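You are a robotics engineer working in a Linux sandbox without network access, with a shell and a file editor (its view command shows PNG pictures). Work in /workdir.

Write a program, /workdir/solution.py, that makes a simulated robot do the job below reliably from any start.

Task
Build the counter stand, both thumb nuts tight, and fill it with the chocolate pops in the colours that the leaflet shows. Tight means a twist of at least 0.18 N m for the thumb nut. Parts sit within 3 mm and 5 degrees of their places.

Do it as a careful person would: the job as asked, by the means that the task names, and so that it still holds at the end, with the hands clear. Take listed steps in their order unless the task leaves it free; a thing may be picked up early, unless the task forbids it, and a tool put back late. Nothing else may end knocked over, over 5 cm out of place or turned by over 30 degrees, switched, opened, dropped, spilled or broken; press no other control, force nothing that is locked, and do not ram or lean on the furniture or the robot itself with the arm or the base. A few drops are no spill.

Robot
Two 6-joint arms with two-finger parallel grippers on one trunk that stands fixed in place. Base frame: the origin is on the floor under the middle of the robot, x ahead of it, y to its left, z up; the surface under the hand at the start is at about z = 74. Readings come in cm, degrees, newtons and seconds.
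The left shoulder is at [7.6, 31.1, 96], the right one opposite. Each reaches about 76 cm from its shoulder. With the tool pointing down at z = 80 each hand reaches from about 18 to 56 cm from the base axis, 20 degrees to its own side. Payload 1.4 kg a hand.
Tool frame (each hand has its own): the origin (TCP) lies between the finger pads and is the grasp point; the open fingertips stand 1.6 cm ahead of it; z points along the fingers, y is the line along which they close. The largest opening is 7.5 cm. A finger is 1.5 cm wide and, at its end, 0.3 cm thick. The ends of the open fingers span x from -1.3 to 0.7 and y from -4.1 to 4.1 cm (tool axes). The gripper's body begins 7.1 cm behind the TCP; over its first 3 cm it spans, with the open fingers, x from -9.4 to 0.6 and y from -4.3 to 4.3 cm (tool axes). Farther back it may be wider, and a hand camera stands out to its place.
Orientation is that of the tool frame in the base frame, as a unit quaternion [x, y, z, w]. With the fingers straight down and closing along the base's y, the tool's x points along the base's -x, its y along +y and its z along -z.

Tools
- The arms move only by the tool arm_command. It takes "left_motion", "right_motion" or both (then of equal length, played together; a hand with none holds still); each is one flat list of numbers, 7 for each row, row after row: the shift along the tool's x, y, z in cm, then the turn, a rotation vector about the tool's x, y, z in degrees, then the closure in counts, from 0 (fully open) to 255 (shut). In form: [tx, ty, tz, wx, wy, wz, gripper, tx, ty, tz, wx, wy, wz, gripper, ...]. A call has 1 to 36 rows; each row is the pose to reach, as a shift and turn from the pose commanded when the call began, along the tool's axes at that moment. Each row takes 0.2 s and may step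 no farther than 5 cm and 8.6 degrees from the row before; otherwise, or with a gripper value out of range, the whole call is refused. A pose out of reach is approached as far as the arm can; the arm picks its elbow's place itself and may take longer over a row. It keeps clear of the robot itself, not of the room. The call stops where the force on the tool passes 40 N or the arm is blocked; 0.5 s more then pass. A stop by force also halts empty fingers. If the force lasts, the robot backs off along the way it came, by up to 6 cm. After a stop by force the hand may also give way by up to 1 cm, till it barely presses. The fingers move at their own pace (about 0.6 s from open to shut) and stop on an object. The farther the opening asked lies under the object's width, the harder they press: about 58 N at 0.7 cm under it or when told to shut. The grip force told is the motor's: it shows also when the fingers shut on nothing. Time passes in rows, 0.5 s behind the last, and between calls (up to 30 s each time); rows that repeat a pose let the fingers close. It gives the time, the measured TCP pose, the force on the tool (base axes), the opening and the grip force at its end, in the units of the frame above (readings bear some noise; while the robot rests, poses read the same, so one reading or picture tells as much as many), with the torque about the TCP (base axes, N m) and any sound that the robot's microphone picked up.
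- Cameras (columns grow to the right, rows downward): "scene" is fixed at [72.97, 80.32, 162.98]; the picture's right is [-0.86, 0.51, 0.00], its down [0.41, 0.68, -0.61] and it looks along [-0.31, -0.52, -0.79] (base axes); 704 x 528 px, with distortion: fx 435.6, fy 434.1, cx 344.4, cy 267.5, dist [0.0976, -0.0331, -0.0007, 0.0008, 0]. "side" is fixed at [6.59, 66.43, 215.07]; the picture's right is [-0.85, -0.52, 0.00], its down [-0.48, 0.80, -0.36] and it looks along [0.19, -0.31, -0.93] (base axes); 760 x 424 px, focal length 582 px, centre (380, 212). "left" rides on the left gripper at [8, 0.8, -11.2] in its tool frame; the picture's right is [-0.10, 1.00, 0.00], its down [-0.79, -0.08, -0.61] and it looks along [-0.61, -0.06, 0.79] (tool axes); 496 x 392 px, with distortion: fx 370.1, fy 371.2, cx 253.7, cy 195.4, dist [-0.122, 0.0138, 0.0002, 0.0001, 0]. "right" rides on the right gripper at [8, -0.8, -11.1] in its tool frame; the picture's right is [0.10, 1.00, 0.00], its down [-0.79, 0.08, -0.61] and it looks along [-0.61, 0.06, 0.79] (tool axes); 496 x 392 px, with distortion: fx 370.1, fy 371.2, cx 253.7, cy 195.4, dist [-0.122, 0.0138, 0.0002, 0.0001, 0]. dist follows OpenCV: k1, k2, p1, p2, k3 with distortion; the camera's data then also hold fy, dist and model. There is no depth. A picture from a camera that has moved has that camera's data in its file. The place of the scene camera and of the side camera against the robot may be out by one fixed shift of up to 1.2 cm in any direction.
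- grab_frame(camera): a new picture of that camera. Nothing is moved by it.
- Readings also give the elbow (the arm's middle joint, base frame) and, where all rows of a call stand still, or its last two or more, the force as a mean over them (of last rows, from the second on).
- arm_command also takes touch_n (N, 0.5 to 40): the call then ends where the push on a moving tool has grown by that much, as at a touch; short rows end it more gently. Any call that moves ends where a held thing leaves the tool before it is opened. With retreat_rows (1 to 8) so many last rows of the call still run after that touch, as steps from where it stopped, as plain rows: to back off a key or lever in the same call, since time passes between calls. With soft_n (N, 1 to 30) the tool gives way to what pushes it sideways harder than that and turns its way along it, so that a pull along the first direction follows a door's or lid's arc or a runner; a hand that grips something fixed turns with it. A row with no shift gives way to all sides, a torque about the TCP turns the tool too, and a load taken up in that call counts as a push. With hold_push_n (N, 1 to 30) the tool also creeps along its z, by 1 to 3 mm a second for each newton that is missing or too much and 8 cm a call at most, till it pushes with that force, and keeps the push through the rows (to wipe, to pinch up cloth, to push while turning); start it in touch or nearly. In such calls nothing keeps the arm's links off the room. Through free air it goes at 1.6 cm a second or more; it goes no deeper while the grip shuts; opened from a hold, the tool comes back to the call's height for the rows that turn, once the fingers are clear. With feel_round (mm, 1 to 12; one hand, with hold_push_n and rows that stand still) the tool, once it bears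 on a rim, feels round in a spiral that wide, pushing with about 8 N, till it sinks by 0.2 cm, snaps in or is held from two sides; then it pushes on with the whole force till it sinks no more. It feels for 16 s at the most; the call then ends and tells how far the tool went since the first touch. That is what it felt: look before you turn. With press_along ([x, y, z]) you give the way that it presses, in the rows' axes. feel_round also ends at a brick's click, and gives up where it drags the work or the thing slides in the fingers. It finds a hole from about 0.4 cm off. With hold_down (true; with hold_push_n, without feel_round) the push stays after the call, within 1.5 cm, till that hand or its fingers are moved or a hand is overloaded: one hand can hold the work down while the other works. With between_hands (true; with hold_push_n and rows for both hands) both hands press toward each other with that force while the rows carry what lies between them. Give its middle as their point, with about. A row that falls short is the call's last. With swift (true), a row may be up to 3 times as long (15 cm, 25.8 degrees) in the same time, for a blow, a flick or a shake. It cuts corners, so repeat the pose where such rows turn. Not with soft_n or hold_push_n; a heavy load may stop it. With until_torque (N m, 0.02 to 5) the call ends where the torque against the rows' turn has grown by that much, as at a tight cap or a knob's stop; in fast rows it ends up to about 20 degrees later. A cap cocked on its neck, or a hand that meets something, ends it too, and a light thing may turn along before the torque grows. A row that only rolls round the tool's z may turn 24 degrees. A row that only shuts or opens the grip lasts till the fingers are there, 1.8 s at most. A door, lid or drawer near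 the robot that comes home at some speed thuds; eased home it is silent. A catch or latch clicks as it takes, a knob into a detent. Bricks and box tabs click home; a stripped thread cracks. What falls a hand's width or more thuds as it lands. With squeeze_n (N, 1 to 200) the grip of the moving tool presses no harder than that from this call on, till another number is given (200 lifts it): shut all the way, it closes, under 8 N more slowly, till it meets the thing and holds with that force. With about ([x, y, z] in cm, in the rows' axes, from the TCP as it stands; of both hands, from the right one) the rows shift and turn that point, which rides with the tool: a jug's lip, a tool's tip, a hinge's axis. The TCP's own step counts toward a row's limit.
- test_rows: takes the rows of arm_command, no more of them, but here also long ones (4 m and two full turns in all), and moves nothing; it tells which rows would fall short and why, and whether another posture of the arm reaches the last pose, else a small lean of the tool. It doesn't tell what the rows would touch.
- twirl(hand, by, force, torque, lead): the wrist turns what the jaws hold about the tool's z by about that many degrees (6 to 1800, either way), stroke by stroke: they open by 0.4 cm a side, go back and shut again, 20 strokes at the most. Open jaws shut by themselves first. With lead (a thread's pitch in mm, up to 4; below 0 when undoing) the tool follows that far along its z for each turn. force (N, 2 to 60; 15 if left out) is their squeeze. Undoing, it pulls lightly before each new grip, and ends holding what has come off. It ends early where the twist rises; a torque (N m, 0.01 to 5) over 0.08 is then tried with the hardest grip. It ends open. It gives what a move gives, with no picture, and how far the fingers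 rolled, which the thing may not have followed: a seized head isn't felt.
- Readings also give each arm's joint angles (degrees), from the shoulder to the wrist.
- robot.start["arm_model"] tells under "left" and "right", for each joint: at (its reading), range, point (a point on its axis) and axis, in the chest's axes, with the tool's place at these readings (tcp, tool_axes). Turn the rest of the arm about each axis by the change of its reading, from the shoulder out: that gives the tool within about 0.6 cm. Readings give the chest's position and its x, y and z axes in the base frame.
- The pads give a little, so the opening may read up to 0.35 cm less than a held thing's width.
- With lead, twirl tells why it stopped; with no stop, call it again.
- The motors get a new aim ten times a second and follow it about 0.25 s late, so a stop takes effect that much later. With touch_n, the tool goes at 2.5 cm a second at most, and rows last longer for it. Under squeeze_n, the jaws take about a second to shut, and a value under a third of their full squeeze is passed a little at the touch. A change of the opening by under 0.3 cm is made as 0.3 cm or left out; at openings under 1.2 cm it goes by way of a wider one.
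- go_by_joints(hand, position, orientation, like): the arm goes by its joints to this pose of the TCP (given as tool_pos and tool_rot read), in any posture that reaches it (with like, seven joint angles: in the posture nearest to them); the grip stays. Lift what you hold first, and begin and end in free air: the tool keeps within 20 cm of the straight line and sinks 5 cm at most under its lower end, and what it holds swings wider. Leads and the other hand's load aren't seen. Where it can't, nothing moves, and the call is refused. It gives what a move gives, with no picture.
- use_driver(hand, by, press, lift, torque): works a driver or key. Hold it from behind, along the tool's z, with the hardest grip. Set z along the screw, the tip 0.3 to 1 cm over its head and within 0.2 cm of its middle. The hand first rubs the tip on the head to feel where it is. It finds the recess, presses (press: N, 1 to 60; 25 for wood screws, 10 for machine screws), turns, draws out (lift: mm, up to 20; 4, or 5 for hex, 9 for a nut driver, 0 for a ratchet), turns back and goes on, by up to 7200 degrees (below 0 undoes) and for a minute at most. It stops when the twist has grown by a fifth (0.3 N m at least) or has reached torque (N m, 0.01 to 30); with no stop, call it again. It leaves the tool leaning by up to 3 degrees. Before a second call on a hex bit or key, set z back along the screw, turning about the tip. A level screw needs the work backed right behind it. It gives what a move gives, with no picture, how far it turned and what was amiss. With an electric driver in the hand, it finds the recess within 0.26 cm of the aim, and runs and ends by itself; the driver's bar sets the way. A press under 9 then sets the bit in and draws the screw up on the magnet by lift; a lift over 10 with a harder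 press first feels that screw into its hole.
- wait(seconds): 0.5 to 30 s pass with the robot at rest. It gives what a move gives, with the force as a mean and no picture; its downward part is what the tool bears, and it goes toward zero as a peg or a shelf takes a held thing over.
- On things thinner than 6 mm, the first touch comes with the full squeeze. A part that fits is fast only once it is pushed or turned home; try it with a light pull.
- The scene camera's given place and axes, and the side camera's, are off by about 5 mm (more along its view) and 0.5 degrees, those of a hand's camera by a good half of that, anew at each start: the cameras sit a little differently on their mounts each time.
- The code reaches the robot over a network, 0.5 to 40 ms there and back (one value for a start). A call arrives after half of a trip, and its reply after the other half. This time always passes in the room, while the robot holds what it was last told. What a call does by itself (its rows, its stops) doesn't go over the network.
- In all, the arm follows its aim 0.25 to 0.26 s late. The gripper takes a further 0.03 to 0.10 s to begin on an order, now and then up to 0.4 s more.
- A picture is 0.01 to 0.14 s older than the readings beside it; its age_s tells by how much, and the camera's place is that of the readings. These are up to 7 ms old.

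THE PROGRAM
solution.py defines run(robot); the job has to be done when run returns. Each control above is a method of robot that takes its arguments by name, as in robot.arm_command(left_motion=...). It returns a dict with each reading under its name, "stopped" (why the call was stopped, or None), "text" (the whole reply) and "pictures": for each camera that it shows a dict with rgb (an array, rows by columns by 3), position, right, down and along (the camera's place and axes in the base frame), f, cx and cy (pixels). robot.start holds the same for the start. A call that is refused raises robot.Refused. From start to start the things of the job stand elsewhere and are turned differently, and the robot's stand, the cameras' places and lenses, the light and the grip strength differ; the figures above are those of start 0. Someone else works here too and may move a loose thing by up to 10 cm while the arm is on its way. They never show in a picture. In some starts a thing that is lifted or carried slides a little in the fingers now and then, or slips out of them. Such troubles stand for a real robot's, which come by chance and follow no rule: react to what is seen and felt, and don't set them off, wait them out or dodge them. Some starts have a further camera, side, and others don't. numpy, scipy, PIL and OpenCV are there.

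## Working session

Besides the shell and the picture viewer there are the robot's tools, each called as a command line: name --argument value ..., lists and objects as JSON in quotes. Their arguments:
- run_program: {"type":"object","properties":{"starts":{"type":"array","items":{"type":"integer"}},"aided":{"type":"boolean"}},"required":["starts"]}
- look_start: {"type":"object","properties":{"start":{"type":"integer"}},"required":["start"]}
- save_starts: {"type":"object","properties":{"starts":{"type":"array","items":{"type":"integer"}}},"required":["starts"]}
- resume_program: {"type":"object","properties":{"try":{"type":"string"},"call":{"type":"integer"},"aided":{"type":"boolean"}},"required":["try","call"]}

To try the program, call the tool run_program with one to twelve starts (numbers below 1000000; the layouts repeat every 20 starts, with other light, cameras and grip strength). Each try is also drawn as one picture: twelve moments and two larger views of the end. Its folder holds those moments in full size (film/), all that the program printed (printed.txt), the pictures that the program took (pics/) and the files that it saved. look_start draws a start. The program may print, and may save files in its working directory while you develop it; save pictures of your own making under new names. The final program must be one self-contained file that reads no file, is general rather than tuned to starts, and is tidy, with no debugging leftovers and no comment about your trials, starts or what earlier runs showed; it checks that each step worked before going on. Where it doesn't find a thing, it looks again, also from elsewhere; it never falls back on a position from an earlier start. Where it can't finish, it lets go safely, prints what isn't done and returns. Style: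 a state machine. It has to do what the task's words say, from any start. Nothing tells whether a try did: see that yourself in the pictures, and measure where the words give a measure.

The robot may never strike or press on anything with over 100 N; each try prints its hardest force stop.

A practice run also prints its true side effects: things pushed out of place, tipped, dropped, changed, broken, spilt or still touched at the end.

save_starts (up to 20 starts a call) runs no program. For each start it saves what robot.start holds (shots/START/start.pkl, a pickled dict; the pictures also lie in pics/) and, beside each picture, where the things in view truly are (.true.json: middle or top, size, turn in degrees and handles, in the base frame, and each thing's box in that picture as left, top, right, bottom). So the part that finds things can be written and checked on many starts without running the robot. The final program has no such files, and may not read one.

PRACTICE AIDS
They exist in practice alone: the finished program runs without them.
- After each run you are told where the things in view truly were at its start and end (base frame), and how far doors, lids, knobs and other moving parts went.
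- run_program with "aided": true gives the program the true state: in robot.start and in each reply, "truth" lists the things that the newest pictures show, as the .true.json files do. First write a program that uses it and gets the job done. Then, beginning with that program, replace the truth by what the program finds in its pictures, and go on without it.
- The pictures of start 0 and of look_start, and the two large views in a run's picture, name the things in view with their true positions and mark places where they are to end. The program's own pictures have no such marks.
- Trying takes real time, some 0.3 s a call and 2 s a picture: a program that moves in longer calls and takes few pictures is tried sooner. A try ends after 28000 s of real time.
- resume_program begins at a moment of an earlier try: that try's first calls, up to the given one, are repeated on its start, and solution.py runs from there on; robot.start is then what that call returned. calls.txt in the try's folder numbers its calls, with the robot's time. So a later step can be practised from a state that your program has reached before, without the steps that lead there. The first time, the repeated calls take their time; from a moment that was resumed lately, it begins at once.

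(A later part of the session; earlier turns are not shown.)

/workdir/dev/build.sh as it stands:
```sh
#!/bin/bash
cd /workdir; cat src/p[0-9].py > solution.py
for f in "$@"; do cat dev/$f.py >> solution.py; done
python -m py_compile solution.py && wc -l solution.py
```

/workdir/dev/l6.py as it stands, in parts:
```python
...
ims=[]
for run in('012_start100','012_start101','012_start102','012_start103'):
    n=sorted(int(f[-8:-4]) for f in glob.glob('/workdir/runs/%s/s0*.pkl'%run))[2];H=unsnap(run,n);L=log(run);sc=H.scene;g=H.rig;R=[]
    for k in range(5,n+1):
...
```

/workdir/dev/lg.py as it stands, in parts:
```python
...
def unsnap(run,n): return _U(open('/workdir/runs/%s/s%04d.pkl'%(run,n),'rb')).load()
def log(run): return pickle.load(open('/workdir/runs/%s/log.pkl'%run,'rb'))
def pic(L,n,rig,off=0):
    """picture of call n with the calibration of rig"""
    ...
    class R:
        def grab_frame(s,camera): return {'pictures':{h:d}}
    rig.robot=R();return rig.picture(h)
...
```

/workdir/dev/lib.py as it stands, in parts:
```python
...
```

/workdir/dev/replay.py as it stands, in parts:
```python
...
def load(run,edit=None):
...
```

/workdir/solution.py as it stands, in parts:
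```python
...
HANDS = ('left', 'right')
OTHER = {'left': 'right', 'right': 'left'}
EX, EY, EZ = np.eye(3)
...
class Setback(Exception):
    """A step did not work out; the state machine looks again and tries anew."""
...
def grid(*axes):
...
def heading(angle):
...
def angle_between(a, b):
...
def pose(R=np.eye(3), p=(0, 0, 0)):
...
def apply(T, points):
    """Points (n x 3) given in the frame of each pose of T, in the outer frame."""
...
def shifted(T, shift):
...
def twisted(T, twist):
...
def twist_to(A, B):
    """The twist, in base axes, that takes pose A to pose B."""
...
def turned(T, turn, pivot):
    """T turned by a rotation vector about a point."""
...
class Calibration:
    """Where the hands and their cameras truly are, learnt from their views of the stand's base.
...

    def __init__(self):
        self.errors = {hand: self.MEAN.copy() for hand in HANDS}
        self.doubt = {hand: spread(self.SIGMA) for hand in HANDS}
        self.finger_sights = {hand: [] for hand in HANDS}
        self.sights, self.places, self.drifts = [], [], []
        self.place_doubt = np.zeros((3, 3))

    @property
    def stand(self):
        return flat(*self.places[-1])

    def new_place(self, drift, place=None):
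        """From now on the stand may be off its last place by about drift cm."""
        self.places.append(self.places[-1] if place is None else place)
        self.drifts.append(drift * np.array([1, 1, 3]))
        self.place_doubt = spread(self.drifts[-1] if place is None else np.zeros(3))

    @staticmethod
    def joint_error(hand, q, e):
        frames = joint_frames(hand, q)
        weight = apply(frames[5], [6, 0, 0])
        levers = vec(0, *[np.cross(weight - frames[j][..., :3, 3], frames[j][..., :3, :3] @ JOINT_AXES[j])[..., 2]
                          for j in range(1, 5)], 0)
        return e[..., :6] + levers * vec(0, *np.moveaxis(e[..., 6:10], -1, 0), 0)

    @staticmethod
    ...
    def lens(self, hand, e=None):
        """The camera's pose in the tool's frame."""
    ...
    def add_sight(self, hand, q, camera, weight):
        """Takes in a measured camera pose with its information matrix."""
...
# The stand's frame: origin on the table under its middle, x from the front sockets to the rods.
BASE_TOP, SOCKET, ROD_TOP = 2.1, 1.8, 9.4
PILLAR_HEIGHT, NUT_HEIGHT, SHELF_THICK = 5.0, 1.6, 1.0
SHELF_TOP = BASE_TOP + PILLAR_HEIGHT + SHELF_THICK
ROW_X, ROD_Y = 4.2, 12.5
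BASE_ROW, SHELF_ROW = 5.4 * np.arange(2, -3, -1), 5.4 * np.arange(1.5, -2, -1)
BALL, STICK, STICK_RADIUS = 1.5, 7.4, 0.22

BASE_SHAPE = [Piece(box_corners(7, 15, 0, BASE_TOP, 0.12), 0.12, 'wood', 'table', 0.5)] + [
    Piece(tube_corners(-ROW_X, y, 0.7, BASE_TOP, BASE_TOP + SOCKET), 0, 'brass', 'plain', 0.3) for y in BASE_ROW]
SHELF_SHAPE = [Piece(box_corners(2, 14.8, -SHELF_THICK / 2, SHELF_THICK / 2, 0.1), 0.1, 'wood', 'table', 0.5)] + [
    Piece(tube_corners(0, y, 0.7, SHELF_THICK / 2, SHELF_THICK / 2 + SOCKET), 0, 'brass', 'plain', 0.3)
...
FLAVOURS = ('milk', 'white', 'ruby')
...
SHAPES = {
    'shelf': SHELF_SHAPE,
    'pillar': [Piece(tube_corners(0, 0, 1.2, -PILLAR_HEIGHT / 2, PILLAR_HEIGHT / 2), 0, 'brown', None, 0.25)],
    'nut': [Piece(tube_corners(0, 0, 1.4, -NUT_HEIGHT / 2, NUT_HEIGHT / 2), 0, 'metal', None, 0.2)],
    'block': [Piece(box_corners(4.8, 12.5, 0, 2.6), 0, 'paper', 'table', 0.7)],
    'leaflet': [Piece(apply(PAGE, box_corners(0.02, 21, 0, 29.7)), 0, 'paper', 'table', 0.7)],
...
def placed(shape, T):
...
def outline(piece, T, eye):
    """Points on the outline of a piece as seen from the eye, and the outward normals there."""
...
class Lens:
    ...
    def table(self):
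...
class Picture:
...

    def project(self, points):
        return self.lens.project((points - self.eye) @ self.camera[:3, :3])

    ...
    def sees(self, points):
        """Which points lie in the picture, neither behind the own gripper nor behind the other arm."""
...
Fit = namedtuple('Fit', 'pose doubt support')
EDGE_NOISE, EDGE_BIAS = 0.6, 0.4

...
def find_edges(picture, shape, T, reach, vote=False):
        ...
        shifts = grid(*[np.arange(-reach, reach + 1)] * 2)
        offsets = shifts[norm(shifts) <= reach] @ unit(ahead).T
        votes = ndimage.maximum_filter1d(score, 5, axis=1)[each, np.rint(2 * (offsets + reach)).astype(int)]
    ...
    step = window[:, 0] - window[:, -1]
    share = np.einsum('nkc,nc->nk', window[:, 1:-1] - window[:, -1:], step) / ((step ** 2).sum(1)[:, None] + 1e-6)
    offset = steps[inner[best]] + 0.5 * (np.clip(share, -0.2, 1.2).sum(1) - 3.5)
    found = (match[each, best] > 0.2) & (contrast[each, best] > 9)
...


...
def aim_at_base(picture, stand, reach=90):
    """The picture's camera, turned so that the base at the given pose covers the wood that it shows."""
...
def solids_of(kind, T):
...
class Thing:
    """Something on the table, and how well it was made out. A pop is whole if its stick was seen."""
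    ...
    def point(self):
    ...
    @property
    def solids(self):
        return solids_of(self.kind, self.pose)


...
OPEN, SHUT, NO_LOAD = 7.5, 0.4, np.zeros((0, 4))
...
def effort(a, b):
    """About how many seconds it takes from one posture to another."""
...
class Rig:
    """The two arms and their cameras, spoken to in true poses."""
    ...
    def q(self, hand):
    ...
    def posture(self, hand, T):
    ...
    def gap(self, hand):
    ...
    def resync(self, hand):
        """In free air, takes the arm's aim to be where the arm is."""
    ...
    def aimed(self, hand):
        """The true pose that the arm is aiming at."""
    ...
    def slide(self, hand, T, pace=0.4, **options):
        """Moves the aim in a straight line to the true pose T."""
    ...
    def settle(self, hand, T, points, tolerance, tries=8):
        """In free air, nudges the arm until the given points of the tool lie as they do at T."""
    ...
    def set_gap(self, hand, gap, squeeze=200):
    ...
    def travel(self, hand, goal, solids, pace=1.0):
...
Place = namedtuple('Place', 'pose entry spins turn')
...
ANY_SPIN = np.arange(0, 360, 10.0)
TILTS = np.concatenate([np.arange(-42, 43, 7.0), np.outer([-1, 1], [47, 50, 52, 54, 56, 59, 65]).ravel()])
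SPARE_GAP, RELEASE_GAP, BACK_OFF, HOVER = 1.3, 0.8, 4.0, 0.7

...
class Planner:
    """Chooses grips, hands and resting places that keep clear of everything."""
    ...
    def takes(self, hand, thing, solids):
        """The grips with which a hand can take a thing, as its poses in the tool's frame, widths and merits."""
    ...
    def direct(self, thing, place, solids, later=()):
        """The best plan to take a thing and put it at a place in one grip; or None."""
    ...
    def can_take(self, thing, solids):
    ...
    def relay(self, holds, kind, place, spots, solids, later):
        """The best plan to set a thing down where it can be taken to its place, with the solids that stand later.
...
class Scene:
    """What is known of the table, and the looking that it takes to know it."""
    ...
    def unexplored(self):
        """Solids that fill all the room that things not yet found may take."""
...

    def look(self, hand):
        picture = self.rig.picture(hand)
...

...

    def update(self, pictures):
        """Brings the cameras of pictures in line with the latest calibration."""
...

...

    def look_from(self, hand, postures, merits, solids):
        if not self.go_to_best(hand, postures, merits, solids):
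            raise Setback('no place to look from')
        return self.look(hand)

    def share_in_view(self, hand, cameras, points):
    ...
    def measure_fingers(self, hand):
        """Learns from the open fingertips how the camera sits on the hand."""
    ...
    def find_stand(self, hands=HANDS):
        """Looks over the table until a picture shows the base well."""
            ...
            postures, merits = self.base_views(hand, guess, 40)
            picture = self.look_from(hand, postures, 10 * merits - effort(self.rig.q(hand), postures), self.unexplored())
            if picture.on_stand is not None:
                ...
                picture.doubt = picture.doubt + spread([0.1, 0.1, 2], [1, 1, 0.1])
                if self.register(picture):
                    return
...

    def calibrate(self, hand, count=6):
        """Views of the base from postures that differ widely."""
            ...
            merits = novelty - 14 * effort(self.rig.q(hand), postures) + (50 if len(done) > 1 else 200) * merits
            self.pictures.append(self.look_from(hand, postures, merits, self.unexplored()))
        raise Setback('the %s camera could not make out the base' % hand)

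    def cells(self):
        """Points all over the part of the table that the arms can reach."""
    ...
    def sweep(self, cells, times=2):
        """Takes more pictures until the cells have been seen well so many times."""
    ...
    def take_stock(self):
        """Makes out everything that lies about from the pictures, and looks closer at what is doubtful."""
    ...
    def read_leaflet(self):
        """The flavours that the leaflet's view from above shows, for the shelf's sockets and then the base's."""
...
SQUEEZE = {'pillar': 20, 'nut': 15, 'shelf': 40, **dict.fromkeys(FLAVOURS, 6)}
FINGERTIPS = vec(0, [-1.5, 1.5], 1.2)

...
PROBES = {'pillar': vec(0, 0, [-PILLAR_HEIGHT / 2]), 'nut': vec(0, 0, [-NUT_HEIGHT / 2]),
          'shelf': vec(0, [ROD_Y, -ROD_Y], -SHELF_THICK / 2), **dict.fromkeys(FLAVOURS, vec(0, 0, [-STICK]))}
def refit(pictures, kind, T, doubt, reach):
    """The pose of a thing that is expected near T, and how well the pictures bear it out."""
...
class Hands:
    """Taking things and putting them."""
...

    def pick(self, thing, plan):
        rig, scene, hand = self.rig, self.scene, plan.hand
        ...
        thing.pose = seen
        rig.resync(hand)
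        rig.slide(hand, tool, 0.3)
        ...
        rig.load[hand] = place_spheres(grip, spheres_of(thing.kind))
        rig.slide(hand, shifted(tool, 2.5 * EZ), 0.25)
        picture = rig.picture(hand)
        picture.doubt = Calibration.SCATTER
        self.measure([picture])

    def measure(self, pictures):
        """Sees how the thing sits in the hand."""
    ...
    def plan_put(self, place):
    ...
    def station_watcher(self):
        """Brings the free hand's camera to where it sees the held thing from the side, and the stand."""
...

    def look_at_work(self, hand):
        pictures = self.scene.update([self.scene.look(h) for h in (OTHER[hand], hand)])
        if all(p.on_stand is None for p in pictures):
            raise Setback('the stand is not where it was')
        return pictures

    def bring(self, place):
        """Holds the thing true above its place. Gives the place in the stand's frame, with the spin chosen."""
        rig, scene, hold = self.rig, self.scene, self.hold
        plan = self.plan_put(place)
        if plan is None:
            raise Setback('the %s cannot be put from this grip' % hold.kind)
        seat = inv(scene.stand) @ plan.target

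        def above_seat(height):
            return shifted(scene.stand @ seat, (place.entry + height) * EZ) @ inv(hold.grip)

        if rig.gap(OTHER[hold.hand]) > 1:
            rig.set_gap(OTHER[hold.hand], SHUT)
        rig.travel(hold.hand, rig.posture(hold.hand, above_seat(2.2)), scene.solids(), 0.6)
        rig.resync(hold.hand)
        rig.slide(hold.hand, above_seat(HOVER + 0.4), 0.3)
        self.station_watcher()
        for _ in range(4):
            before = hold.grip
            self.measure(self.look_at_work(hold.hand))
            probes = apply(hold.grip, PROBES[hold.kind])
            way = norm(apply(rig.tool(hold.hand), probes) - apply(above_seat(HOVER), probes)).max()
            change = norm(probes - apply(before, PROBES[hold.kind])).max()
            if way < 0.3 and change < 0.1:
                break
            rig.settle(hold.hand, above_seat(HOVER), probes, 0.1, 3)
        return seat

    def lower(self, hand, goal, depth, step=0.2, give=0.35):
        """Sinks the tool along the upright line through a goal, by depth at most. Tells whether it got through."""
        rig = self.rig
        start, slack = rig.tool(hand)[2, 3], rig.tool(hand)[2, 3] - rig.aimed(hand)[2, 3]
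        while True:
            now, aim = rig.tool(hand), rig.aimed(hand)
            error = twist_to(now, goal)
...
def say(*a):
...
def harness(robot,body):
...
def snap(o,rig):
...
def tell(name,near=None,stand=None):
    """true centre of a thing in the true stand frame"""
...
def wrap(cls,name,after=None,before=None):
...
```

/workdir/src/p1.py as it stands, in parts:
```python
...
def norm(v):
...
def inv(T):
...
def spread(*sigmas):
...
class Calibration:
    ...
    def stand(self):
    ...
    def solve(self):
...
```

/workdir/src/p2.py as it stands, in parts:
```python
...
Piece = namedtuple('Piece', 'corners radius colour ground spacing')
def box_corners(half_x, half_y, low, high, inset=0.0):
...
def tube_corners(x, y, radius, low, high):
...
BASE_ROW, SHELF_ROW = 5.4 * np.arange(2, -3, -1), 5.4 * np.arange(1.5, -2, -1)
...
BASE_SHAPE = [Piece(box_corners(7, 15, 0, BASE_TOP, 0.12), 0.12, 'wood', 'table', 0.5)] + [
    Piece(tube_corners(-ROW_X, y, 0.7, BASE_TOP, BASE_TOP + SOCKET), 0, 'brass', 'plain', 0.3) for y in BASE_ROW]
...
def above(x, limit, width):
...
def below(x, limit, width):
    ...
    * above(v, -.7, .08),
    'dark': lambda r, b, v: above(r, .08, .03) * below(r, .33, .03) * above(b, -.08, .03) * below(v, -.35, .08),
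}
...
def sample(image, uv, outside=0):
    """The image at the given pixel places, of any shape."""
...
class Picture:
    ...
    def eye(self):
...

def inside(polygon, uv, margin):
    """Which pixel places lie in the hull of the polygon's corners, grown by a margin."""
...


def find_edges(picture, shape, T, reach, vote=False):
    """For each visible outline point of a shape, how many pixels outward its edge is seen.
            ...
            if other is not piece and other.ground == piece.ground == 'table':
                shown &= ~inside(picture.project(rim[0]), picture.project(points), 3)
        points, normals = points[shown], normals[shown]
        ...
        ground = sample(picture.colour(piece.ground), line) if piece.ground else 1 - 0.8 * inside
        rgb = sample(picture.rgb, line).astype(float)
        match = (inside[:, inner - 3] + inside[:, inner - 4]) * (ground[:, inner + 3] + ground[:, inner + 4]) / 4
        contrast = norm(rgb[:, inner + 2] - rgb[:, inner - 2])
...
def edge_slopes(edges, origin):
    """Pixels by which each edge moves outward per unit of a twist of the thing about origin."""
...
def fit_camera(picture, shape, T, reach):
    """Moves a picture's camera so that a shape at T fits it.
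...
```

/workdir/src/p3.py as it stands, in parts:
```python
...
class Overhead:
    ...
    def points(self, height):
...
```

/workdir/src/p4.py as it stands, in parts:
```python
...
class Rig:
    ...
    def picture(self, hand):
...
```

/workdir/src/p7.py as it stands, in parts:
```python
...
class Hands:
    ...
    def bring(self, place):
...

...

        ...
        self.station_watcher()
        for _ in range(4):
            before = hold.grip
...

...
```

View /workdir/v/a.png

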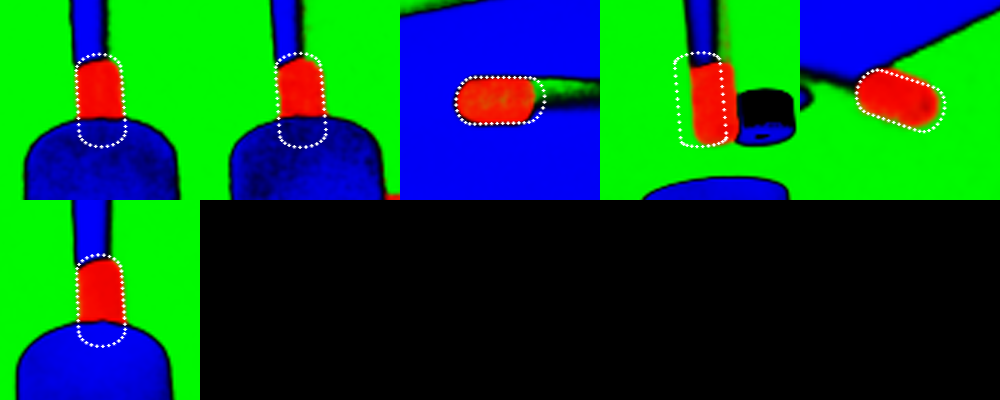

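```bash
cd /workdir; python - <<'E'
def sub(f,a,b,n=1):
    s=open(f).read();assert s.count(a)>=1,(f,a);open(f,'w').write(s.replace(a,b,n))
sub('src/p2.py',"""    'dark': lambda""","""    'steel': lambda r, b, v: above(r, .11, .015) * below(r, .28, .02) * above(b, .03, .015) * below(b, .17, .015),
    'dark': lambda""")
sub('src/p2.py',"""        rgb = sample(picture.rgb, line).astype(float)
""","""        rgb = 60 * inside[..., None] * np.ones(3) if piece.colour == 'steel' else sample(picture.rgb, line).astype(float)
""")
sub('src/p2.py',"def inside(polygon","def in_hull(polygon");sub('src/p2.py',"~inside(picture","~in_hull(picture")
E
cd dev; cat > l7.py <<'E'
from lg import *
from scipy.optimize import least_squares
def shape(x):
    hx,hy,top,rad,sx,sr,st,tr,t0,t1,ry,rx,sp=x
    return [Piece(box_corners(hx,hy,0,top,rad),rad,'wood','table',.5)]+[Piece(tube_corners(-sx,y*sp/5.4,sr,top,st),0,'brass','plain',.3) for y in BASE_ROW]+[Piece(tube_corners(rx,y,tr,t0,t1),0,'steel','plain',.15) for y in(ry,-ry)]
x=np.array([7,15,2.1,.12,4.2,.7,3.9,.37,8.18,9.38,12.5,4.2,5.4]);P=[]
for run in('012_start100','012_start101','012_start102','012_start103'):
    n=sorted(int(f[-8:-4]) for f in glob.glob('/workdir/runs/%s/s0*.pkl'%run))[0];H=unsnap(run,n);L=log(run);sc=H.scene;g=H.rig
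    for k in range(5,n+1):
        if L[k][0]!='grab_frame': continue
        p=pic(L,k,g);s,w,a=fit_camera(p,BASE_SHAPE,sc.stand,8)
        if a.sum()>250 and norm(p.eye-sc.stand[:3,3])<42: p.camera=inv(sc.stand)@p.camera;P.append(p)
print(len(P))
for it in range(3):
    H=np.eye(14)/1;gv=np.zeros(14);tot=[]
    for p in P:
        p.doubt=spread([1]*3,[1]*3);S=shape(x);fit_camera(p,S,np.eye(4),3);e=find_edges(p,S,np.eye(4),3);J=[]
        for i in range(13):
            S2=shape(x+.01*np.eye(13)[i]);d=np.zeros(len(e.points))
            for k,(a,b) in enumerate(zip(S,S2)):
                m=e.piece==k;N=e.normals[m];pt=e.points[m]-a.radius*N;w=np.exp(-((N@a.corners.T).max(1,initial=-9,keepdims=True)-N@a.corners.T)/.01)/(norm(pt[:,None]-a.corners)+1e-3);w/=w.sum(1,keepdims=True)
                d[m]=((w@(b.corners-a.corners))*N).sum(1)+b.radius-a.radius
            J.append(d/.01*e.scale)
        J=np.column_stack(J+[np.ones(len(d)),-edge_slopes(e,p.eye)]);w=e.found/(1+(e.offset/.8)**2)/.36;A=J.T@(J*w[:,None]);A[14:,14:]+=np.eye(6);b=J.T@(w*e.offset);K=A[:14,14:]@np.linalg.inv(A[14:,14:]);H+=A[:14,:14]-K@A[14:,:14];gv+=b[:14]-K@b[14:];tot+=list(e.offset[e.found])
    H[12,12]+=1e8;s=np.linalg.solve(H,gv);x=x+s[:13];print(x,'bias %.2f'%s[13],'mad %.3f'%np.median(np.abs(tot)))
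E
python l7.py 2>/dev/null
```

```text
10
[ 6.95 14.96  2.    0.09  4.19  0.66  3.77  0.35  8.09  9.14 12.49  4.16  5.4 ] bias 0.06 mad 0.367
[ 6.92 14.93  1.95  0.06  4.18  0.64  3.72  0.34  8.06  9.08 12.48  4.15  5.4 ] bias 0.16 mad 0.245
[ 6.91 14.91  1.93  0.03  4.18  0.63  3.7   0.34  8.05  9.06 12.48  4.15  5.4 ] bias 0.22 mad 0.294
```

```bash
cd /workdir/dev; python - <<'E'
s=open('l7.py').read()
s=s.replace("box_corners(hx,hy,0,top,rad)","box_corners(hx,hy,top,2.2,rad)").replace("y*sp/5.4,sr,top,st","y*sp/5.4,sr,2.2,st").replace("[7,15,2.1,.12,4.2,.7,3.9,.37,8.18,9.38,12.5,4.2,5.4]","[7,15,.2,.12,4.2,.7,4.0,.37,8.25,9.35,12.5,4.2,5.4]")
s=s.replace("H[12,12]+=1e8","H[12,12]+=1e8;H[0,0]+=1e8;H[1,1]+=1e8").replace("a.sum()>250 and norm(p.eye-sc.stand[:3,3])<42","a.sum()>170 and norm(p.eye-sc.stand[:3,3])<50").replace("s0*.pkl'%run))[0]","s0*.pkl'%run))[2]").replace("range(3)","range(4)").replace("p.doubt=spread([1]*3,[1]*3);","p.doubt=spread([1]*3,[1]*3);")
s=s.replace("fit_camera(p,S,np.eye(4),3);e=find_edges(p,S,np.eye(4),3);","fit_camera(p,S,np.eye(4),3);e=find_edges(p,S,np.eye(4),3);")
open('l7.py','w').write(s)
E
python l7.py 2>/dev/null
```

```text
55
[ 7.   15.    0.14  0.18  4.19  0.69  3.98  0.37  8.24  9.33 12.5   4.18  5.4 ] bias -0.16 mad 0.324
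[ 7.   15.    0.13  0.18  4.19  0.68  3.98  0.37  8.25  9.33 12.5   4.16  5.4 ] bias -0.14 mad 0.259
[ 7.   15.    0.13  0.18  4.19  0.68  3.98  0.37  8.26  9.34 12.49  4.16  5.4 ] bias -0.14 mad 0.247
[ 7.   15.    0.14  0.18  4.19  0.68  3.98  0.37  8.26  9.34 12.49  4.16  5.4 ] bias -0.14 mad 0.245
```

```bash
cd /workdir; cat > dev/ed.py <<'E'
def sub(f,a,b,n=1):
    f='/workdir/'+(f if '/' in f else 'src/%s.py'%f);s=open(f).read();assert s.count(a)>=1,(f,a);open(f,'w').write(s.replace(a,b,n))
def cut(f,a,b,new):
    """replace from a up to (not including) b"""
    f='/workdir/'+(f if '/' in f else 'src/%s.py'%f);s=open(f).read();i=s.index(a);j=s.index(b,i+1) if b else len(s);open(f,'w').write(s[:i]+new+s[j:])
E
cd dev; python - <<'E'
from ed import *
sub('p2',"= 2.1, 1.8, 9.4","= 2.2, 1.8, 9.4")
sub('p2',"box_corners(7, 15, 0, BASE_TOP, 0.12), 0.12,","box_corners(7, 15, 0.13, BASE_TOP, 0.18), 0.18,")
sub('p2',"SHELF_SHAPE = [","""THREADS = {y: Piece(tube_corners(ROW_X, y, 0.37, 8.26, 9.35), 0, 'steel', 'plain', 0.13) for y in (ROD_Y, -ROD_Y)}
SHELF_SHAPE = [""")
sub('p2',"EDGE_NOISE, EDGE_BIAS = 0.6, 0.4","EDGE_NOISE, EDGE_BIAS = 0.6, 0.6")
sub('p2',"offset = steps[inner[best]] + 0.5 * (np.clip(share, -0.2, 1.2).sum(1) - 3.5)","offset = steps[inner[best]] + 0.5 * np.clip(share, -0.2, 1.2).sum(1) - 1.5")
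sub('p2',"""    def project(self, points):
        return self.lens.project((points""","""    def apart_from(self, things):
        \"\"\"The free pixels, less those that the things cover.\"\"\"
        free = self.free.copy()
        for piece, T in [(piece, thing.pose) for thing in things for piece in SHAPES[thing.kind]]:
            rim = outline(piece._replace(radius=piece.radius + 0.15), T, self.eye)[0]
            if ((rim - self.eye) @ self.camera[:3, 2]).min() > 1:
                cv2.fillConvexPoly(free, cv2.convexHull(self.project(rim).astype(np.int32)), 0)
        return free

    def project(self, points):
        return self.lens.project((points""")
cut('p6',"    @property\n    def stand_shape","    def solids(",'''    @property
    def stand_shape(self):
        shape, threads = list(BASE_SHAPE), dict(THREADS)
        for slot, thing in self.mounted.items():
            if slot.kind == 'shelf':
                shape += placed(SHELF_SHAPE, thing.pose)
            if slot.kind == 'nut':
                del threads[slot.y]
        return shape + list(threads.values())

''')
cut('p6',"    def look(self, hand):","    def update(",'''    def look(self, hand, held=(), roughly=False):
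        picture = self.rig.picture(hand)
        if self.calibration.places:
            self.register(picture, held, roughly)
        return picture

    def register(self, picture, held=(), roughly=False):
        """Fits a picture to the stand, which also improves the calibration."""
        stand, camera, doubt, free = self.stand, picture.camera, picture.doubt, picture.free
        sigma = np.sqrt(np.diag(doubt))
        reach = 3 + 14 * norm(sigma[:3]) + 28 * norm(sigma[3:])
        unsure = roughly and reach > 22
        if unsure:
            picture.camera = aim_at_base(picture, stand)
        picture.free = picture.apart_from([thing for thing in self.built if thing.kind != 'shelf'] + list(held))
        seen, weight, agree = fit_camera(picture, self.stand_shape, stand, min(reach, 22))
        picture.free, count, share = free, agree.sum(), agree.sum() / max(len(agree), 1)
        if unsure:
            ends = picture.sees(apply(stand, grid([-5, 0, 5], [-16, 16], [1]))).reshape(3, 2).any(0).all()
            good = ends and count >= 50 and share > 0.6
        else:
            good = count >= 50 and share > 0.45 or len(held) and count >= 12 and share > 0.65
        if not good:
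            picture.camera, picture.doubt = camera, doubt
            return False
        picture.on_stand = inv(stand) @ picture.camera
        self.calibration.add_sight(picture.hand, picture.q, seen, weight)
        picture.camera = self.stand @ picture.on_stand
        return True

''')
sub('p6',"""    def look_from(self, hand, postures, merits, solids):""","""    def look_from(self, hand, postures, merits, solids, roughly=False):""")
sub('p6',"        return self.look(hand)\n","        return self.look(hand, roughly=roughly)\n")
sub('p6',"""            picture = self.look_from(hand, postures, 10 * merits - effort(self.rig.q(hand), postures), self.unexplored())""","""            merits = 10 * merits - effort(self.rig.q(hand), postures)
            picture = self.look_from(hand, postures, merits, self.unexplored(), True)""")
sub('p6',"if self.register(picture):","if self.register(picture, roughly=True):")
sub('p6',"self.pictures.append(self.look_from(hand, postures, merits, self.unexplored()))","self.pictures.append(self.look_from(hand, postures, merits, self.unexplored(), True))")
cut('p7',"    def look_at_work(",None,'''    def look_at_work(self, hand):
        """Pictures from the watching hand and the working hand."""
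        held = [Thing(self.hold.kind, self.rig.tool(hand) @ self.hold.grip)] if self.hold else []
        pictures = self.scene.update([self.scene.look(h, held) for h in (OTHER[hand], hand)])
        if all(p.on_stand is None for p in pictures):
            raise Setback('the stand is not where it was')
        return pictures

    def above(self, seat, height):
        """The tool pose that holds the thing so high above a seat given in the stand's frame."""
        return shifted(self.scene.stand @ seat, height * EZ) @ inv(self.hold.grip)

    def bring(self, place):
        """Carries the thing over its place. Gives the place in the stand's frame, with the spin chosen."""
        rig, scene, hand = self.rig, self.scene, self.hold.hand
        plan = self.plan_put(place)
        if plan is None:
            raise Setback('the %s cannot be put from this grip' % self.hold.kind)
        seat = inv(scene.stand) @ plan.target
        if rig.gap(OTHER[hand]) > 1:
            rig.set_gap(OTHER[hand], SHUT)
        rig.travel(hand, rig.posture(hand, self.above(seat, place.entry + HOVER + 0.4)), scene.solids(), 0.6)
        self.station_watcher()
        return seat

    def line_up(self, seat, height):
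        """Holds the thing true above its seat, as two cameras see it."""
        rig, hold = self.rig, self.hold
        for _ in range(4):
            self.measure(self.look_at_work(hold.hand))
            tool, probes = self.above(seat, height), apply(hold.grip, PROBES[hold.kind])
            twist = twist_to(rig.tool(hold.hand), tool)
            if norm(twist[:3]) < 2.5 and norm(twist[3:] * [1, 1, 0.5]) < 0.6:
                return
            rig.settle(hold.hand, tool, probes, 0.2, 2)

    def lower(self, goal, mouth):
        """Sinks the tool on the upright line to a goal until it is held up, slowest about the height of the mouth.

        Gives the height that is left.
        """
        rig, hand = self.rig, self.hold.hand
        probes, lead = apply(self.hold.grip, PROBES[self.hold.kind]), np.zeros(6)
        rig.resync(hand)
        while True:
            now, aim = rig.tool(hand), rig.aimed(hand)
            height = now[2, 3] - goal[2, 3]
            if now[2, 3] - aim[2, 3] > PUSH or height < -0.8:
                return height
            error, level = twist_to(now, goal), aim[2, 3] - goal[2, 3]
            error[3:] = 0.5 * error[3:] + 0.5 * (apply(goal, probes) - apply(now, probes)).mean(0)
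            lead = np.clip(lead + 0.6 * error * (level < aim[2, 3] and lead.any() or 1e-6), -LEAD, LEAD)
            step = np.clip(0.5 * min(abs(level - mouth), max(level, 0)), 0.25, 1.0)
            rig.slide(hand, shifted(twisted(goal, lead), (level - step) * EZ), 0.3)

    def let_go(self):
        rig, hold = self.rig, self.hold
        now, aim = rig.tool(hold.hand), rig.aimed(hold.hand)
        rig.slide(hold.hand, shifted(now, max(aim[2, 3] - now[2, 3], -0.15) * EZ))
        rig.set_gap(hold.hand, hold.width + RELEASE_GAP)
        self.hold, rig.load[hold.hand] = None, NO_LOAD
        rig.slide(hold.hand, rig.tool(hold.hand) @ pose(p=-3.4 * EZ), 0.3)

    def insert(self, place):
        """Brings the held thing onto its rod or into its socket. Gives its seat in the stand's frame."""
        rig, hold = self.rig, self.hold
        seat = self.bring(place)
        for attempt in range(6):
            self.line_up(seat, place.entry + HOVER)
            aside = 0.14 * heading(120 * attempt) * (attempt > 1)
            left = self.lower(shifted(self.above(seat, 0), aside), place.entry)
            self.scene.calibration.new_place(0.15)
            if left < (place.entry + 0.3 if hold.kind == 'nut' else 0.35):
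                return seat
            rig.slide(hold.hand, self.above(seat, place.entry + HOVER + 0.4), 0.2)
        raise Setback('the %s did not go in' % hold.kind)

    def set_down(self, place):
        """Sets the held thing down on the table."""
        rig, scene, hold = self.rig, self.scene, self.hold
        plan = self.plan_put(place)
        if plan is None:
            raise Setback('the %s cannot be set down from this grip' % hold.kind)
        goal = plan.target @ inv(hold.grip)
        rig.travel(hold.hand, rig.posture(hold.hand, shifted(goal, 2.5 * EZ)), scene.solids(), 0.6)
        self.measure_in_hand()
        goal = plan.target @ inv(hold.grip)
        self.lower(goal, 0)
        thing = Thing(hold.kind, plan.target)
        scene.loose.append(thing)
        self.let_go()
        self.find_again(hold.hand, thing)
''')
sub('p7',"FINGERTIPS =","""PUSH, LEAD = 0.85, np.array([1, 1, 1, 0.4, 0.4, 0])
FINGERTIPS =""")
sub('p7',"lead = np.clip(lead + 0.6 * error * (level < aim[2, 3] and lead.any() or 1e-6), -LEAD, LEAD)","lead = np.zeros(6) if lead is None else np.clip(lead + 0.6 * error, -LEAD, LEAD)")
sub('p7',"PROBES[self.hold.kind]), np.zeros(6)","PROBES[self.hold.kind]), None")
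cut('p7',"    def pick(self","        rig.resync(hand)",'''    def own_picture(self, hand):
        """A picture that tells where things are against the hand itself."""
        picture = self.rig.picture(hand)
        picture.doubt = Calibration.SCATTER
        return picture

    def find_again(self, hand, thing):
        """Corrects the pose of a loose thing that lies before the hand."""
        turn = [3, 3, 5] if thing.kind in FLAVOURS else [0.7, 0.7, 2]
        seen, merit = refit([self.own_picture(hand)], thing.kind, thing.pose, spread(turn, [0.5, 0.5, 0.15]), 22)
        if merit < 0.35:
            raise Setback('the %s is not where it was' % thing.kind)
        thing.pose = seen

    def pick(self, thing, plan):
        rig, scene, hand, expected = self.rig, self.scene, plan.hand, thing.pose
        tool = expected @ inv(plan.grip)
        rig.set_gap(hand, plan.width + SPARE_GAP)
        rig.travel(hand, rig.posture(hand, tool @ pose(p=-BACK_OFF * EZ)), scene.solids(), 0.8)
        self.find_again(hand, thing)
        twist = twist_to(expected, thing.pose)
        tool = shifted(turned(tool, twist[:3] * EZ, expected[:3, 3]), twist[3:])
''')
sub('p7',"""        rig.slide(hand, shifted(tool, 2.5 * EZ), 0.25)
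        picture = rig.picture(hand)
        picture.doubt = Calibration.SCATTER
        self.measure([picture])
""","""        rig.slide(hand, shifted(tool, 3 * EZ), 0.25)
        self.measure_in_hand()

    def measure_in_hand(self):
        self.measure([self.own_picture(self.hold.hand)])
""")
sub('p5',"= 1.3, 0.8, 4.0, 0.7","= 1.3, 0.8, 4.0, 2.0")
E
cat > ../src/p8.py <<'E'


# ---------------------------------------------------------------------------------- the machine

# A place on the stand: the kind that belongs there, its middle, and how deep it goes on or in.
Slot = namedtuple('Slot', 'kind x y z entry')
RODS = (ROD_Y, -ROD_Y)
FRAME = ([Slot('pillar', ROW_X, y, BASE_TOP + PILLAR_HEIGHT / 2, ROD_TOP - BASE_TOP) for y in RODS]
         + [Slot('shelf', ROW_X, 0, SHELF_TOP - SHELF_THICK / 2, ROD_TOP - SHELF_TOP + SHELF_THICK)]
         + [Slot('nut', ROW_X, y, SHELF_TOP + NUT_HEIGHT / 2, ROD_TOP - SHELF_TOP) for y in RODS])
SOCKETS = [(ROW_X, y, SHELF_TOP + STICK) for y in SHELF_ROW] + [(-ROW_X, y, BASE_TOP + STICK) for y in BASE_ROW]


class Job:
    """The state machine. Each state is a method that gives the next one."""

    def __init__(self, robot):
        self.rig = Rig(robot)
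        self.scene, self.planner = Scene(self.rig), Planner(self.rig)
        self.hands = Hands(self.rig, self.scene, self.planner)
        self.slots, self.slot, self.thing, self.plan, self.resting = [], None, None, None, None
        self.endangered = []

    def run(self, state):
        while state:
            state = state()

    def place(self, slot):
        spins = np.array([0, 180.0]) if slot.kind == 'shelf' else ANY_SPIN
        return Place(self.scene.stand @ pose(p=slot[1:4]), slot.entry, spins, 60 * (slot.kind == 'nut'))

    def finished_stand(self):
        return [solid for slot in self.slots for solid in solids_of(slot.kind, self.place(slot).pose)]

    def start(self):
        for hand in HANDS:
            self.scene.measure_fingers(hand)
        self.scene.find_stand()
        for hand in HANDS:
            self.scene.calibrate(hand)
        return self.survey

    def survey(self):
        scene = self.scene
        scene.sweep(scene.cells())
        scene.take_stock()
        if not self.slots:
            self.slots = FRAME + [Slot(flavour, *at, SOCKET) for flavour, at in zip(scene.read_leaflet(), SOCKETS)]
        fixed = solids_of('base', scene.stand) + [s for thing in scene.fixtures for s in thing.solids] + self.finished_stand()
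        self.endangered = [thing for thing in scene.loose if thing.kind in FLAVOURS + ('nut',)
                           and not self.planner.can_take(thing, fixed)]
        return self.choose

    def choose(self):
        scene, planner = self.scene, self.planner
        self.slot = slot = next((slot for slot in self.slots if slot not in scene.mounted), None)
        if slot is None:
            return None
        for thing in self.endangered:
            if thing in scene.loose and self.plan_relay(thing, [s for s in self.slots if s.kind == thing.kind][-1]):
                return self.pick
        things = [thing for thing in scene.loose if thing.kind == slot.kind]
        if not things:
            raise Setback('no %s was found' % slot.kind)
        plans = [(planner.direct(thing, self.place(slot), scene.solids(thing)), thing) for thing in things]
        if any(plan for plan, _ in plans):
            self.plan, self.thing = max((pair for pair in plans if pair[0]), key=lambda pair: pair[0].merit)
            self.resting = None
            return self.pick
        if any(self.plan_relay(thing, slot) for thing in things):
            return self.pick
        raise Setback('no %s can be taken' % slot.kind)

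    def plan_relay(self, thing, slot):
        solids = self.scene.solids(thing)
        holds = {hand: self.planner.takes(hand, thing, solids) for hand in HANDS}
        self.plan = self.planner.relay(holds, thing.kind, self.place(slot), self.scene.spots, solids, self.finished_stand())
        if self.plan:
            self.thing, self.resting = thing, Place(self.plan.target, 0.5, ANY_SPIN, 0)
        return self.plan

    def pick(self):
        self.hands.pick(self.thing, self.plan)
        return self.set_down if self.resting else self.put

    def set_down(self):
        self.hands.set_down(self.resting)
        return self.choose

    def put(self):
        hands, scene, slot = self.hands, self.scene, self.slot
        hand = hands.hold.hand
        seat = hands.insert(self.place(slot))
        if slot.kind == 'nut':
            return self.screw
        hands.let_go()
        pictures = hands.look_at_work(hand)
        seen, merit = refit(pictures, slot.kind, scene.stand @ seat, spread([2] * 3, [0.3] * 3), 10)
        scene.mounted[slot] = Thing(slot.kind, inv(scene.stand) @ seen)
        return self.choose

    def screw(self):
        return None
E
cat > x9.py <<'E'
def _state(name):
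    def before(j):
        say('STATE',name,j.slot and j.slot.kind);snap(j,j.rig)
        if name=='pick': say('PLAN',j.thing.kind,j.thing.point,j.plan.hand,float(j.plan.merit),'relay' if j.resting else '','w',j.plan.width,'tilt %.0f'%angle_between((j.thing.pose@inv(j.plan.grip))[:3,2],-EZ),'%.0f'%angle_between((j.plan.target@inv(j.plan.grip))[:3,2],-EZ))
    def after(r,m,j):
        if name=='put' and j.slot in j.scene.mounted: T=j.scene.mounted[j.slot].pose;say('MOUNTED',T[:3,3]-j.slot[1:4],'tilt %.1f'%angle_between(T[:3,2],EZ),'TRUE',tell(j.slot.kind,T[:3,3]))
        if name=='survey': say([(t.kind,t.point.round(1).tolist(),round(float(t.merit),2)) for t in j.scene.loose],len(j.scene.spots),[t.kind for t in j.endangered],''.join(s.kind[0] for s in j.slots))
    wrap(Job,name,after,before)
for _n in 'survey choose pick set_down put screw recover check'.split():
    if hasattr(Job,_n): _state(_n)
wrap(Hands,'lower',lambda r,m,H,goal,mouth,*a:say('LOWER',H.hold.kind,float(r),'mouth',float(mouth),twist_to(H.rig.tool(H.hold.hand),goal)))
RESUME=None
def body(robot):
    if RESUME: j=unsnap(*RESUME[:2]);j.run(getattr(j,RESUME[2]))
    else: j=Job(robot);j.run(j.start)
def run(robot): harness(robot,body)
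E
cd ..; dev/build.sh dbg x9; python -m pyflakes solution.py 2>/dev/null | head
```

```text
2044 solution.py
```

run_program --starts '[100,101,102,103]' --aided true

```text
start 100: the program ran to its end; ended at 413 s after 297 calls; force stops 0; side effects: pop nut is still touched; picture: runs/013_start100/film.png
truly, at the start (base frame, cm): stand base middle [44.3, 21.6, 78.7], turned -89.0 degrees; stand shelf middle [31.0, 20.0, 76.6], turned -90.0 degrees; wooden pillar middle [40.0, 44.7, 76.5], turned -98.0 degrees; wooden pillar middle [49.5, 1.6, 76.5], turned 83.0 degrees; milk chocolate pop middle [26.1, 38.2, 74.9], turned 176.0 degrees; white chocolate pop middle [57.2, 2.5, 74.9], turned -149.0 degrees; ruby chocolate pop middle [27.7, -1.5, 74.9], turned 34.0 degrees; milk chocolate pop middle [44.9, 68.0, 74.9], turned 52.0 degrees; white chocolate pop middle [32.0, 63.6, 74.9], turned 128.0 degrees; ruby chocolate pop middle [41.8, -21.9, 77.2], turned 38.0 degrees; milk chocolate pop middle [26.6, 47.0, 74.9], turned -122.0 degrees; white chocolate pop middle [54.8, 48.4, 74.9], turned 152.0 degrees; ruby chocolate pop middle [48.0, -23.7, 74.9], turned -79.0 degrees; thumb nut middle [63.6, 51.2, 74.8], turned -52.0 degrees; thumb nut middle [44.0, 0.0, 74.8], turned 163.0 degrees; drying block middle [38.7, -16.8, 75.3], turned -95.0 degrees
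truly, at the end (base frame, cm): stand base middle [44.2, 21.6, 78.7], turned -89.0 degrees; stand shelf middle [48.5, 21.7, 82.6], turned -89.0 degrees; wooden pillar middle [48.6, 9.1, 78.7], turned 154.0 degrees; wooden pillar middle [48.3, 34.2, 78.7], turned 113.0 degrees; milk chocolate pop middle [26.1, 38.2, 74.9], turned 176.0 degrees; white chocolate pop middle [57.2, 2.5, 74.9], turned -149.0 degrees; ruby chocolate pop middle [27.7, -1.5, 74.9], turned 34.0 degrees; milk chocolate pop middle [44.9, 68.0, 74.9], turned 52.0 degrees; white chocolate pop middle [32.0, 63.6, 74.9], turned 128.0 degrees; ruby chocolate pop middle [41.8, -21.9, 77.2], turned 38.0 degrees; milk chocolate pop middle [26.6, 47.0, 74.9], turned -122.0 degrees; white chocolate pop middle [54.8, 48.4, 74.9], turned 152.0 degrees; ruby chocolate pop middle [48.0, -23.7, 74.9], turned -79.0 degrees; thumb nut middle [63.6, 51.2, 74.8], turned -52.0 degrees; thumb nut middle [48.0, 33.7, 84.2], turned -137.0 degrees; drying block middle [41.5, 52.5, 75.3], turned -90.0 degrees

start 101: the program ran to its end; ended at 355 s after 258 calls; force stops 0; side effects: pop nut is still touched; picture: runs/013_start101/film.png
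truly, at the start (base frame, cm): stand base middle [48.9, 12.3, 78.7], turned -87.0 degrees; stand shelf middle [34.6, 11.4, 76.6], turned -92.0 degrees; wooden pillar middle [63.1, 26.2, 76.5], turned 59.0 degrees; wooden pillar middle [43.1, -32.2, 76.5], turned 123.0 degrees; milk chocolate pop middle [31.3, 43.5, 74.9], turned -176.0 degrees; white chocolate pop middle [56.8, -11.0, 74.9], turned 146.0 degrees; ruby chocolate pop middle [33.7, -29.8, 74.9], turned -129.0 degrees; milk chocolate pop middle [58.7, 54.9, 74.9], turned -31.0 degrees; white chocolate pop middle [34.9, 31.8, 74.9], turned -109.0 degrees; ruby chocolate pop middle [35.8, -12.4, 74.9], turned 76.0 degrees; milk chocolate pop middle [61.1, 35.0, 74.9], turned -80.0 degrees; white chocolate pop middle [63.3, 13.1, 74.9], turned -41.0 degrees; ruby chocolate pop middle [63.3, -1.4, 74.9], turned -70.0 degrees; thumb nut middle [41.1, 54.9, 74.8], turned -143.0 degrees; thumb nut middle [45.4, -9.3, 74.8], turned 123.0 degrees; drying block middle [46.5, 42.5, 75.3], turned -90.0 degrees
truly, at the end (base frame, cm): stand base middle [49.0, 12.2, 78.7], turned -87.0 degrees; stand shelf middle [53.3, 12.4, 82.6], turned 93.0 degrees; wooden pillar middle [52.6, 24.9, 78.7], turned 28.0 degrees; wooden pillar middle [53.9, -0.1, 78.7], turned 94.0 degrees; milk chocolate pop middle [31.3, 43.5, 74.9], turned -176.0 degrees; white chocolate pop middle [56.8, -11.0, 74.9], turned 146.0 degrees; ruby chocolate pop middle [33.7, -29.8, 74.9], turned -129.0 degrees; milk chocolate pop middle [58.7, 54.9, 74.9], turned -31.0 degrees; white chocolate pop middle [34.9, 31.8, 74.9], turned -109.0 degrees; ruby chocolate pop middle [35.8, -12.4, 74.9], turned 76.0 degrees; milk chocolate pop middle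 [61.1, 35.0, 74.9], turned -80.0 degrees; white chocolate pop middle [63.3, 13.1, 74.9], turned -41.0 degrees; ruby chocolate pop middle [63.3, -1.4, 74.9], turned -70.0 degrees; thumb nut middle [52.6, 24.8, 84.2], turned -149.0 degrees; thumb nut middle [45.4, -9.3, 74.8], turned 123.0 degrees; drying block middle [46.5, 42.5, 75.3], turned -90.0 degrees

start 102: the program ran to its end; ended at 190 s after 117 calls; force stops 0; side effects: none; picture: runs/013_start102/film.png
truly, at the start (base frame, cm): stand base middle [50.8, 20.6, 78.7], turned -90.0 degrees; stand shelf middle [34.4, 15.0, 76.6], turned -92.0 degrees; wooden pillar middle [61.3, 7.0, 76.5], turned -102.0 degrees; wooden pillar middle [51.3, -22.5, 76.5], turned -75.0 degrees; milk chocolate pop middle [64.5, 28.7, 75.4], turned -63.0 degrees; white chocolate pop middle [36.7, -5.0, 74.9], turned 118.0 degrees; ruby chocolate pop middle [36.5, -26.0, 74.9], turned -94.0 degrees; milk chocolate pop middle [62.0, 40.9, 74.9], turned -99.0 degrees; white chocolate pop middle [32.4, 45.4, 74.9], turned 72.0 degrees; ruby chocolate pop middle [53.2, -5.0, 75.0], turned 42.0 degrees; milk chocolate pop middle [56.7, 47.3, 74.9], turned -101.0 degrees; white chocolate pop middle [48.5, 42.1, 74.9], turned -85.0 degrees; ruby chocolate pop middle [32.7, -19.2, 74.9], turned -137.0 degrees; thumb nut middle [75.4, 45.5, 74.8], turned 127.0 degrees; thumb nut middle [57.3, -3.6, 74.8], turned 40.0 degrees; drying block middle [46.5, -12.5, 75.3], turned -90.0 degrees
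truly, at the end (base frame, cm): stand base middle [50.8, 20.6, 78.7], turned -90.0 degrees; stand shelf middle [34.4, 15.0, 76.6], turned -92.0 degrees; wooden pillar middle [61.3, 7.0, 76.5], turned -102.0 degrees; wooden pillar middle [51.3, -22.5, 76.5], turned -75.0 degrees; milk chocolate pop middle [64.5, 28.7, 75.4], turned -63.0 degrees; white chocolate pop middle [36.7, -5.0, 74.9], turned 118.0 degrees; ruby chocolate pop middle [36.5, -26.0, 74.9], turned -94.0 degrees; milk chocolate pop middle [62.0, 40.9, 74.9], turned -99.0 degrees; white chocolate pop middle [32.4, 45.4, 74.9], turned 72.0 degrees; ruby chocolate pop middle [53.2, -5.0, 75.0], turned 42.0 degrees; milk chocolate pop middle [56.7, 47.3, 74.9], turned -101.0 degrees; white chocolate pop middle [48.5, 42.1, 74.9], turned -85.0 degrees; ruby chocolate pop middle [32.7, -19.2, 74.9], turned -137.0 degrees; thumb nut middle [75.4, 45.5, 74.8], turned 127.0 degrees; thumb nut middle [57.3, -3.6, 74.8], turned 40.0 degrees; drying block middle [46.5, -12.5, 75.3], turned -90.0 degrees
, in body
    else: j=Job(robot);j.run(j.start)
                       ~~~~~^^^^^^^^^
  File "solution.py", line 1881, in run
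    state = state()
  File "solution.py", line 2019, in g
    m=before and before(*a,**k);r=f(*a,**k);after and after(r,m,*a,**k);return r
                                  ~^^^^^^^^
  File "solution.py", line 1938, in pick
    self.hands.pick(self.thing, self.plan)
    ~~~~~~~~~~~~~~~^^^^^^^^^^^^^^^^^^^^^^^
  File "solution.py", line 1709, in pick
    self.find_again(hand, thing)
    ~~~~~~~~~~~~~~~^^^^^^^^^^^^^
  File "solution.py", line 1701, in find_again
    raise Setback('the %s is not where it was' % thing.kind)
<run_path>.Setback: the milk is not where it was

start 103: the program ran to its end; ended at 405 s after 282 calls; force stops 0; side effects: pop nut is still touched; picture: runs/013_start103/film.png
truly, at the start (base frame, cm): stand base middle [42.5, 28.5, 78.7], turned -91.0 degrees; stand shelf middle [27.7, 27.9, 76.6], turned 90.0 degrees; wooden pillar middle [59.8, 46.5, 76.5], turned -28.0 degrees; wooden pillar middle [36.2, -20.0, 76.5], turned -98.0 degrees; milk chocolate pop middle [37.3, 49.6, 74.9], turned 52.0 degrees; white chocolate pop middle [31.5, 6.7, 74.9], turned -90.0 degrees; ruby chocolate pop middle [47.7, -14.8, 74.9], turned -96.0 degrees; milk chocolate pop middle [56.8, 35.4, 74.9], turned 76.0 degrees; white chocolate pop middle [33.0, 78.0, 74.9], turned -144.0 degrees; ruby chocolate pop middle [62.8, 6.2, 74.9], turned -84.0 degrees; milk chocolate pop middle [45.9, 76.6, 74.9], turned -72.0 degrees; white chocolate pop middle [59.3, 57.5, 74.9], turned 94.0 degrees; ruby chocolate pop middle [55.3, 25.4, 74.9], turned -160.0 degrees; thumb nut middle [56.4, 70.7, 74.8], turned 176.0 degrees; thumb nut middle [40.2, 9.4, 74.8], turned 96.0 degrees; drying block middle [43.5, -4.7, 75.3], turned -86.0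 degrees
truly, at the end (base frame, cm): stand base middle [42.5, 28.5, 78.7], turned -91.0 degrees; stand shelf middle [46.8, 28.3, 82.6], turned -91.0 degrees; wooden pillar middle [47.0, 40.9, 78.7], turned -5.0 degrees; wooden pillar middle [46.5, 15.9, 78.7], turned -100.0 degrees; milk chocolate pop middle [37.3, 49.6, 74.9], turned 52.0 degrees; white chocolate pop middle [31.5, 6.7, 74.9], turned -90.0 degrees; ruby chocolate pop middle [47.7, -14.8, 74.9], turned -96.0 degrees; milk chocolate pop middle [56.8, 35.4, 74.9], turned 76.0 degrees; white chocolate pop middle [33.0, 78.0, 74.9], turned -144.0 degrees; ruby chocolate pop middle [62.8, 6.2, 74.9], turned -84.0 degrees; milk chocolate pop middle [45.9, 76.6, 74.9], turned -72.0 degrees; white chocolate pop middle [59.3, 57.5, 74.9], turned 94.0 degrees; ruby chocolate pop middle [55.3, 25.4, 74.9], turned -160.0 degrees; thumb nut middle [56.4, 70.7, 74.8], turned 176.0 degrees; thumb nut middle [47.1, 40.5, 84.2], turned 141.0 degrees; shelf rest middle [29.6, 27.6, 74.6], turned -85.0 degrees
```

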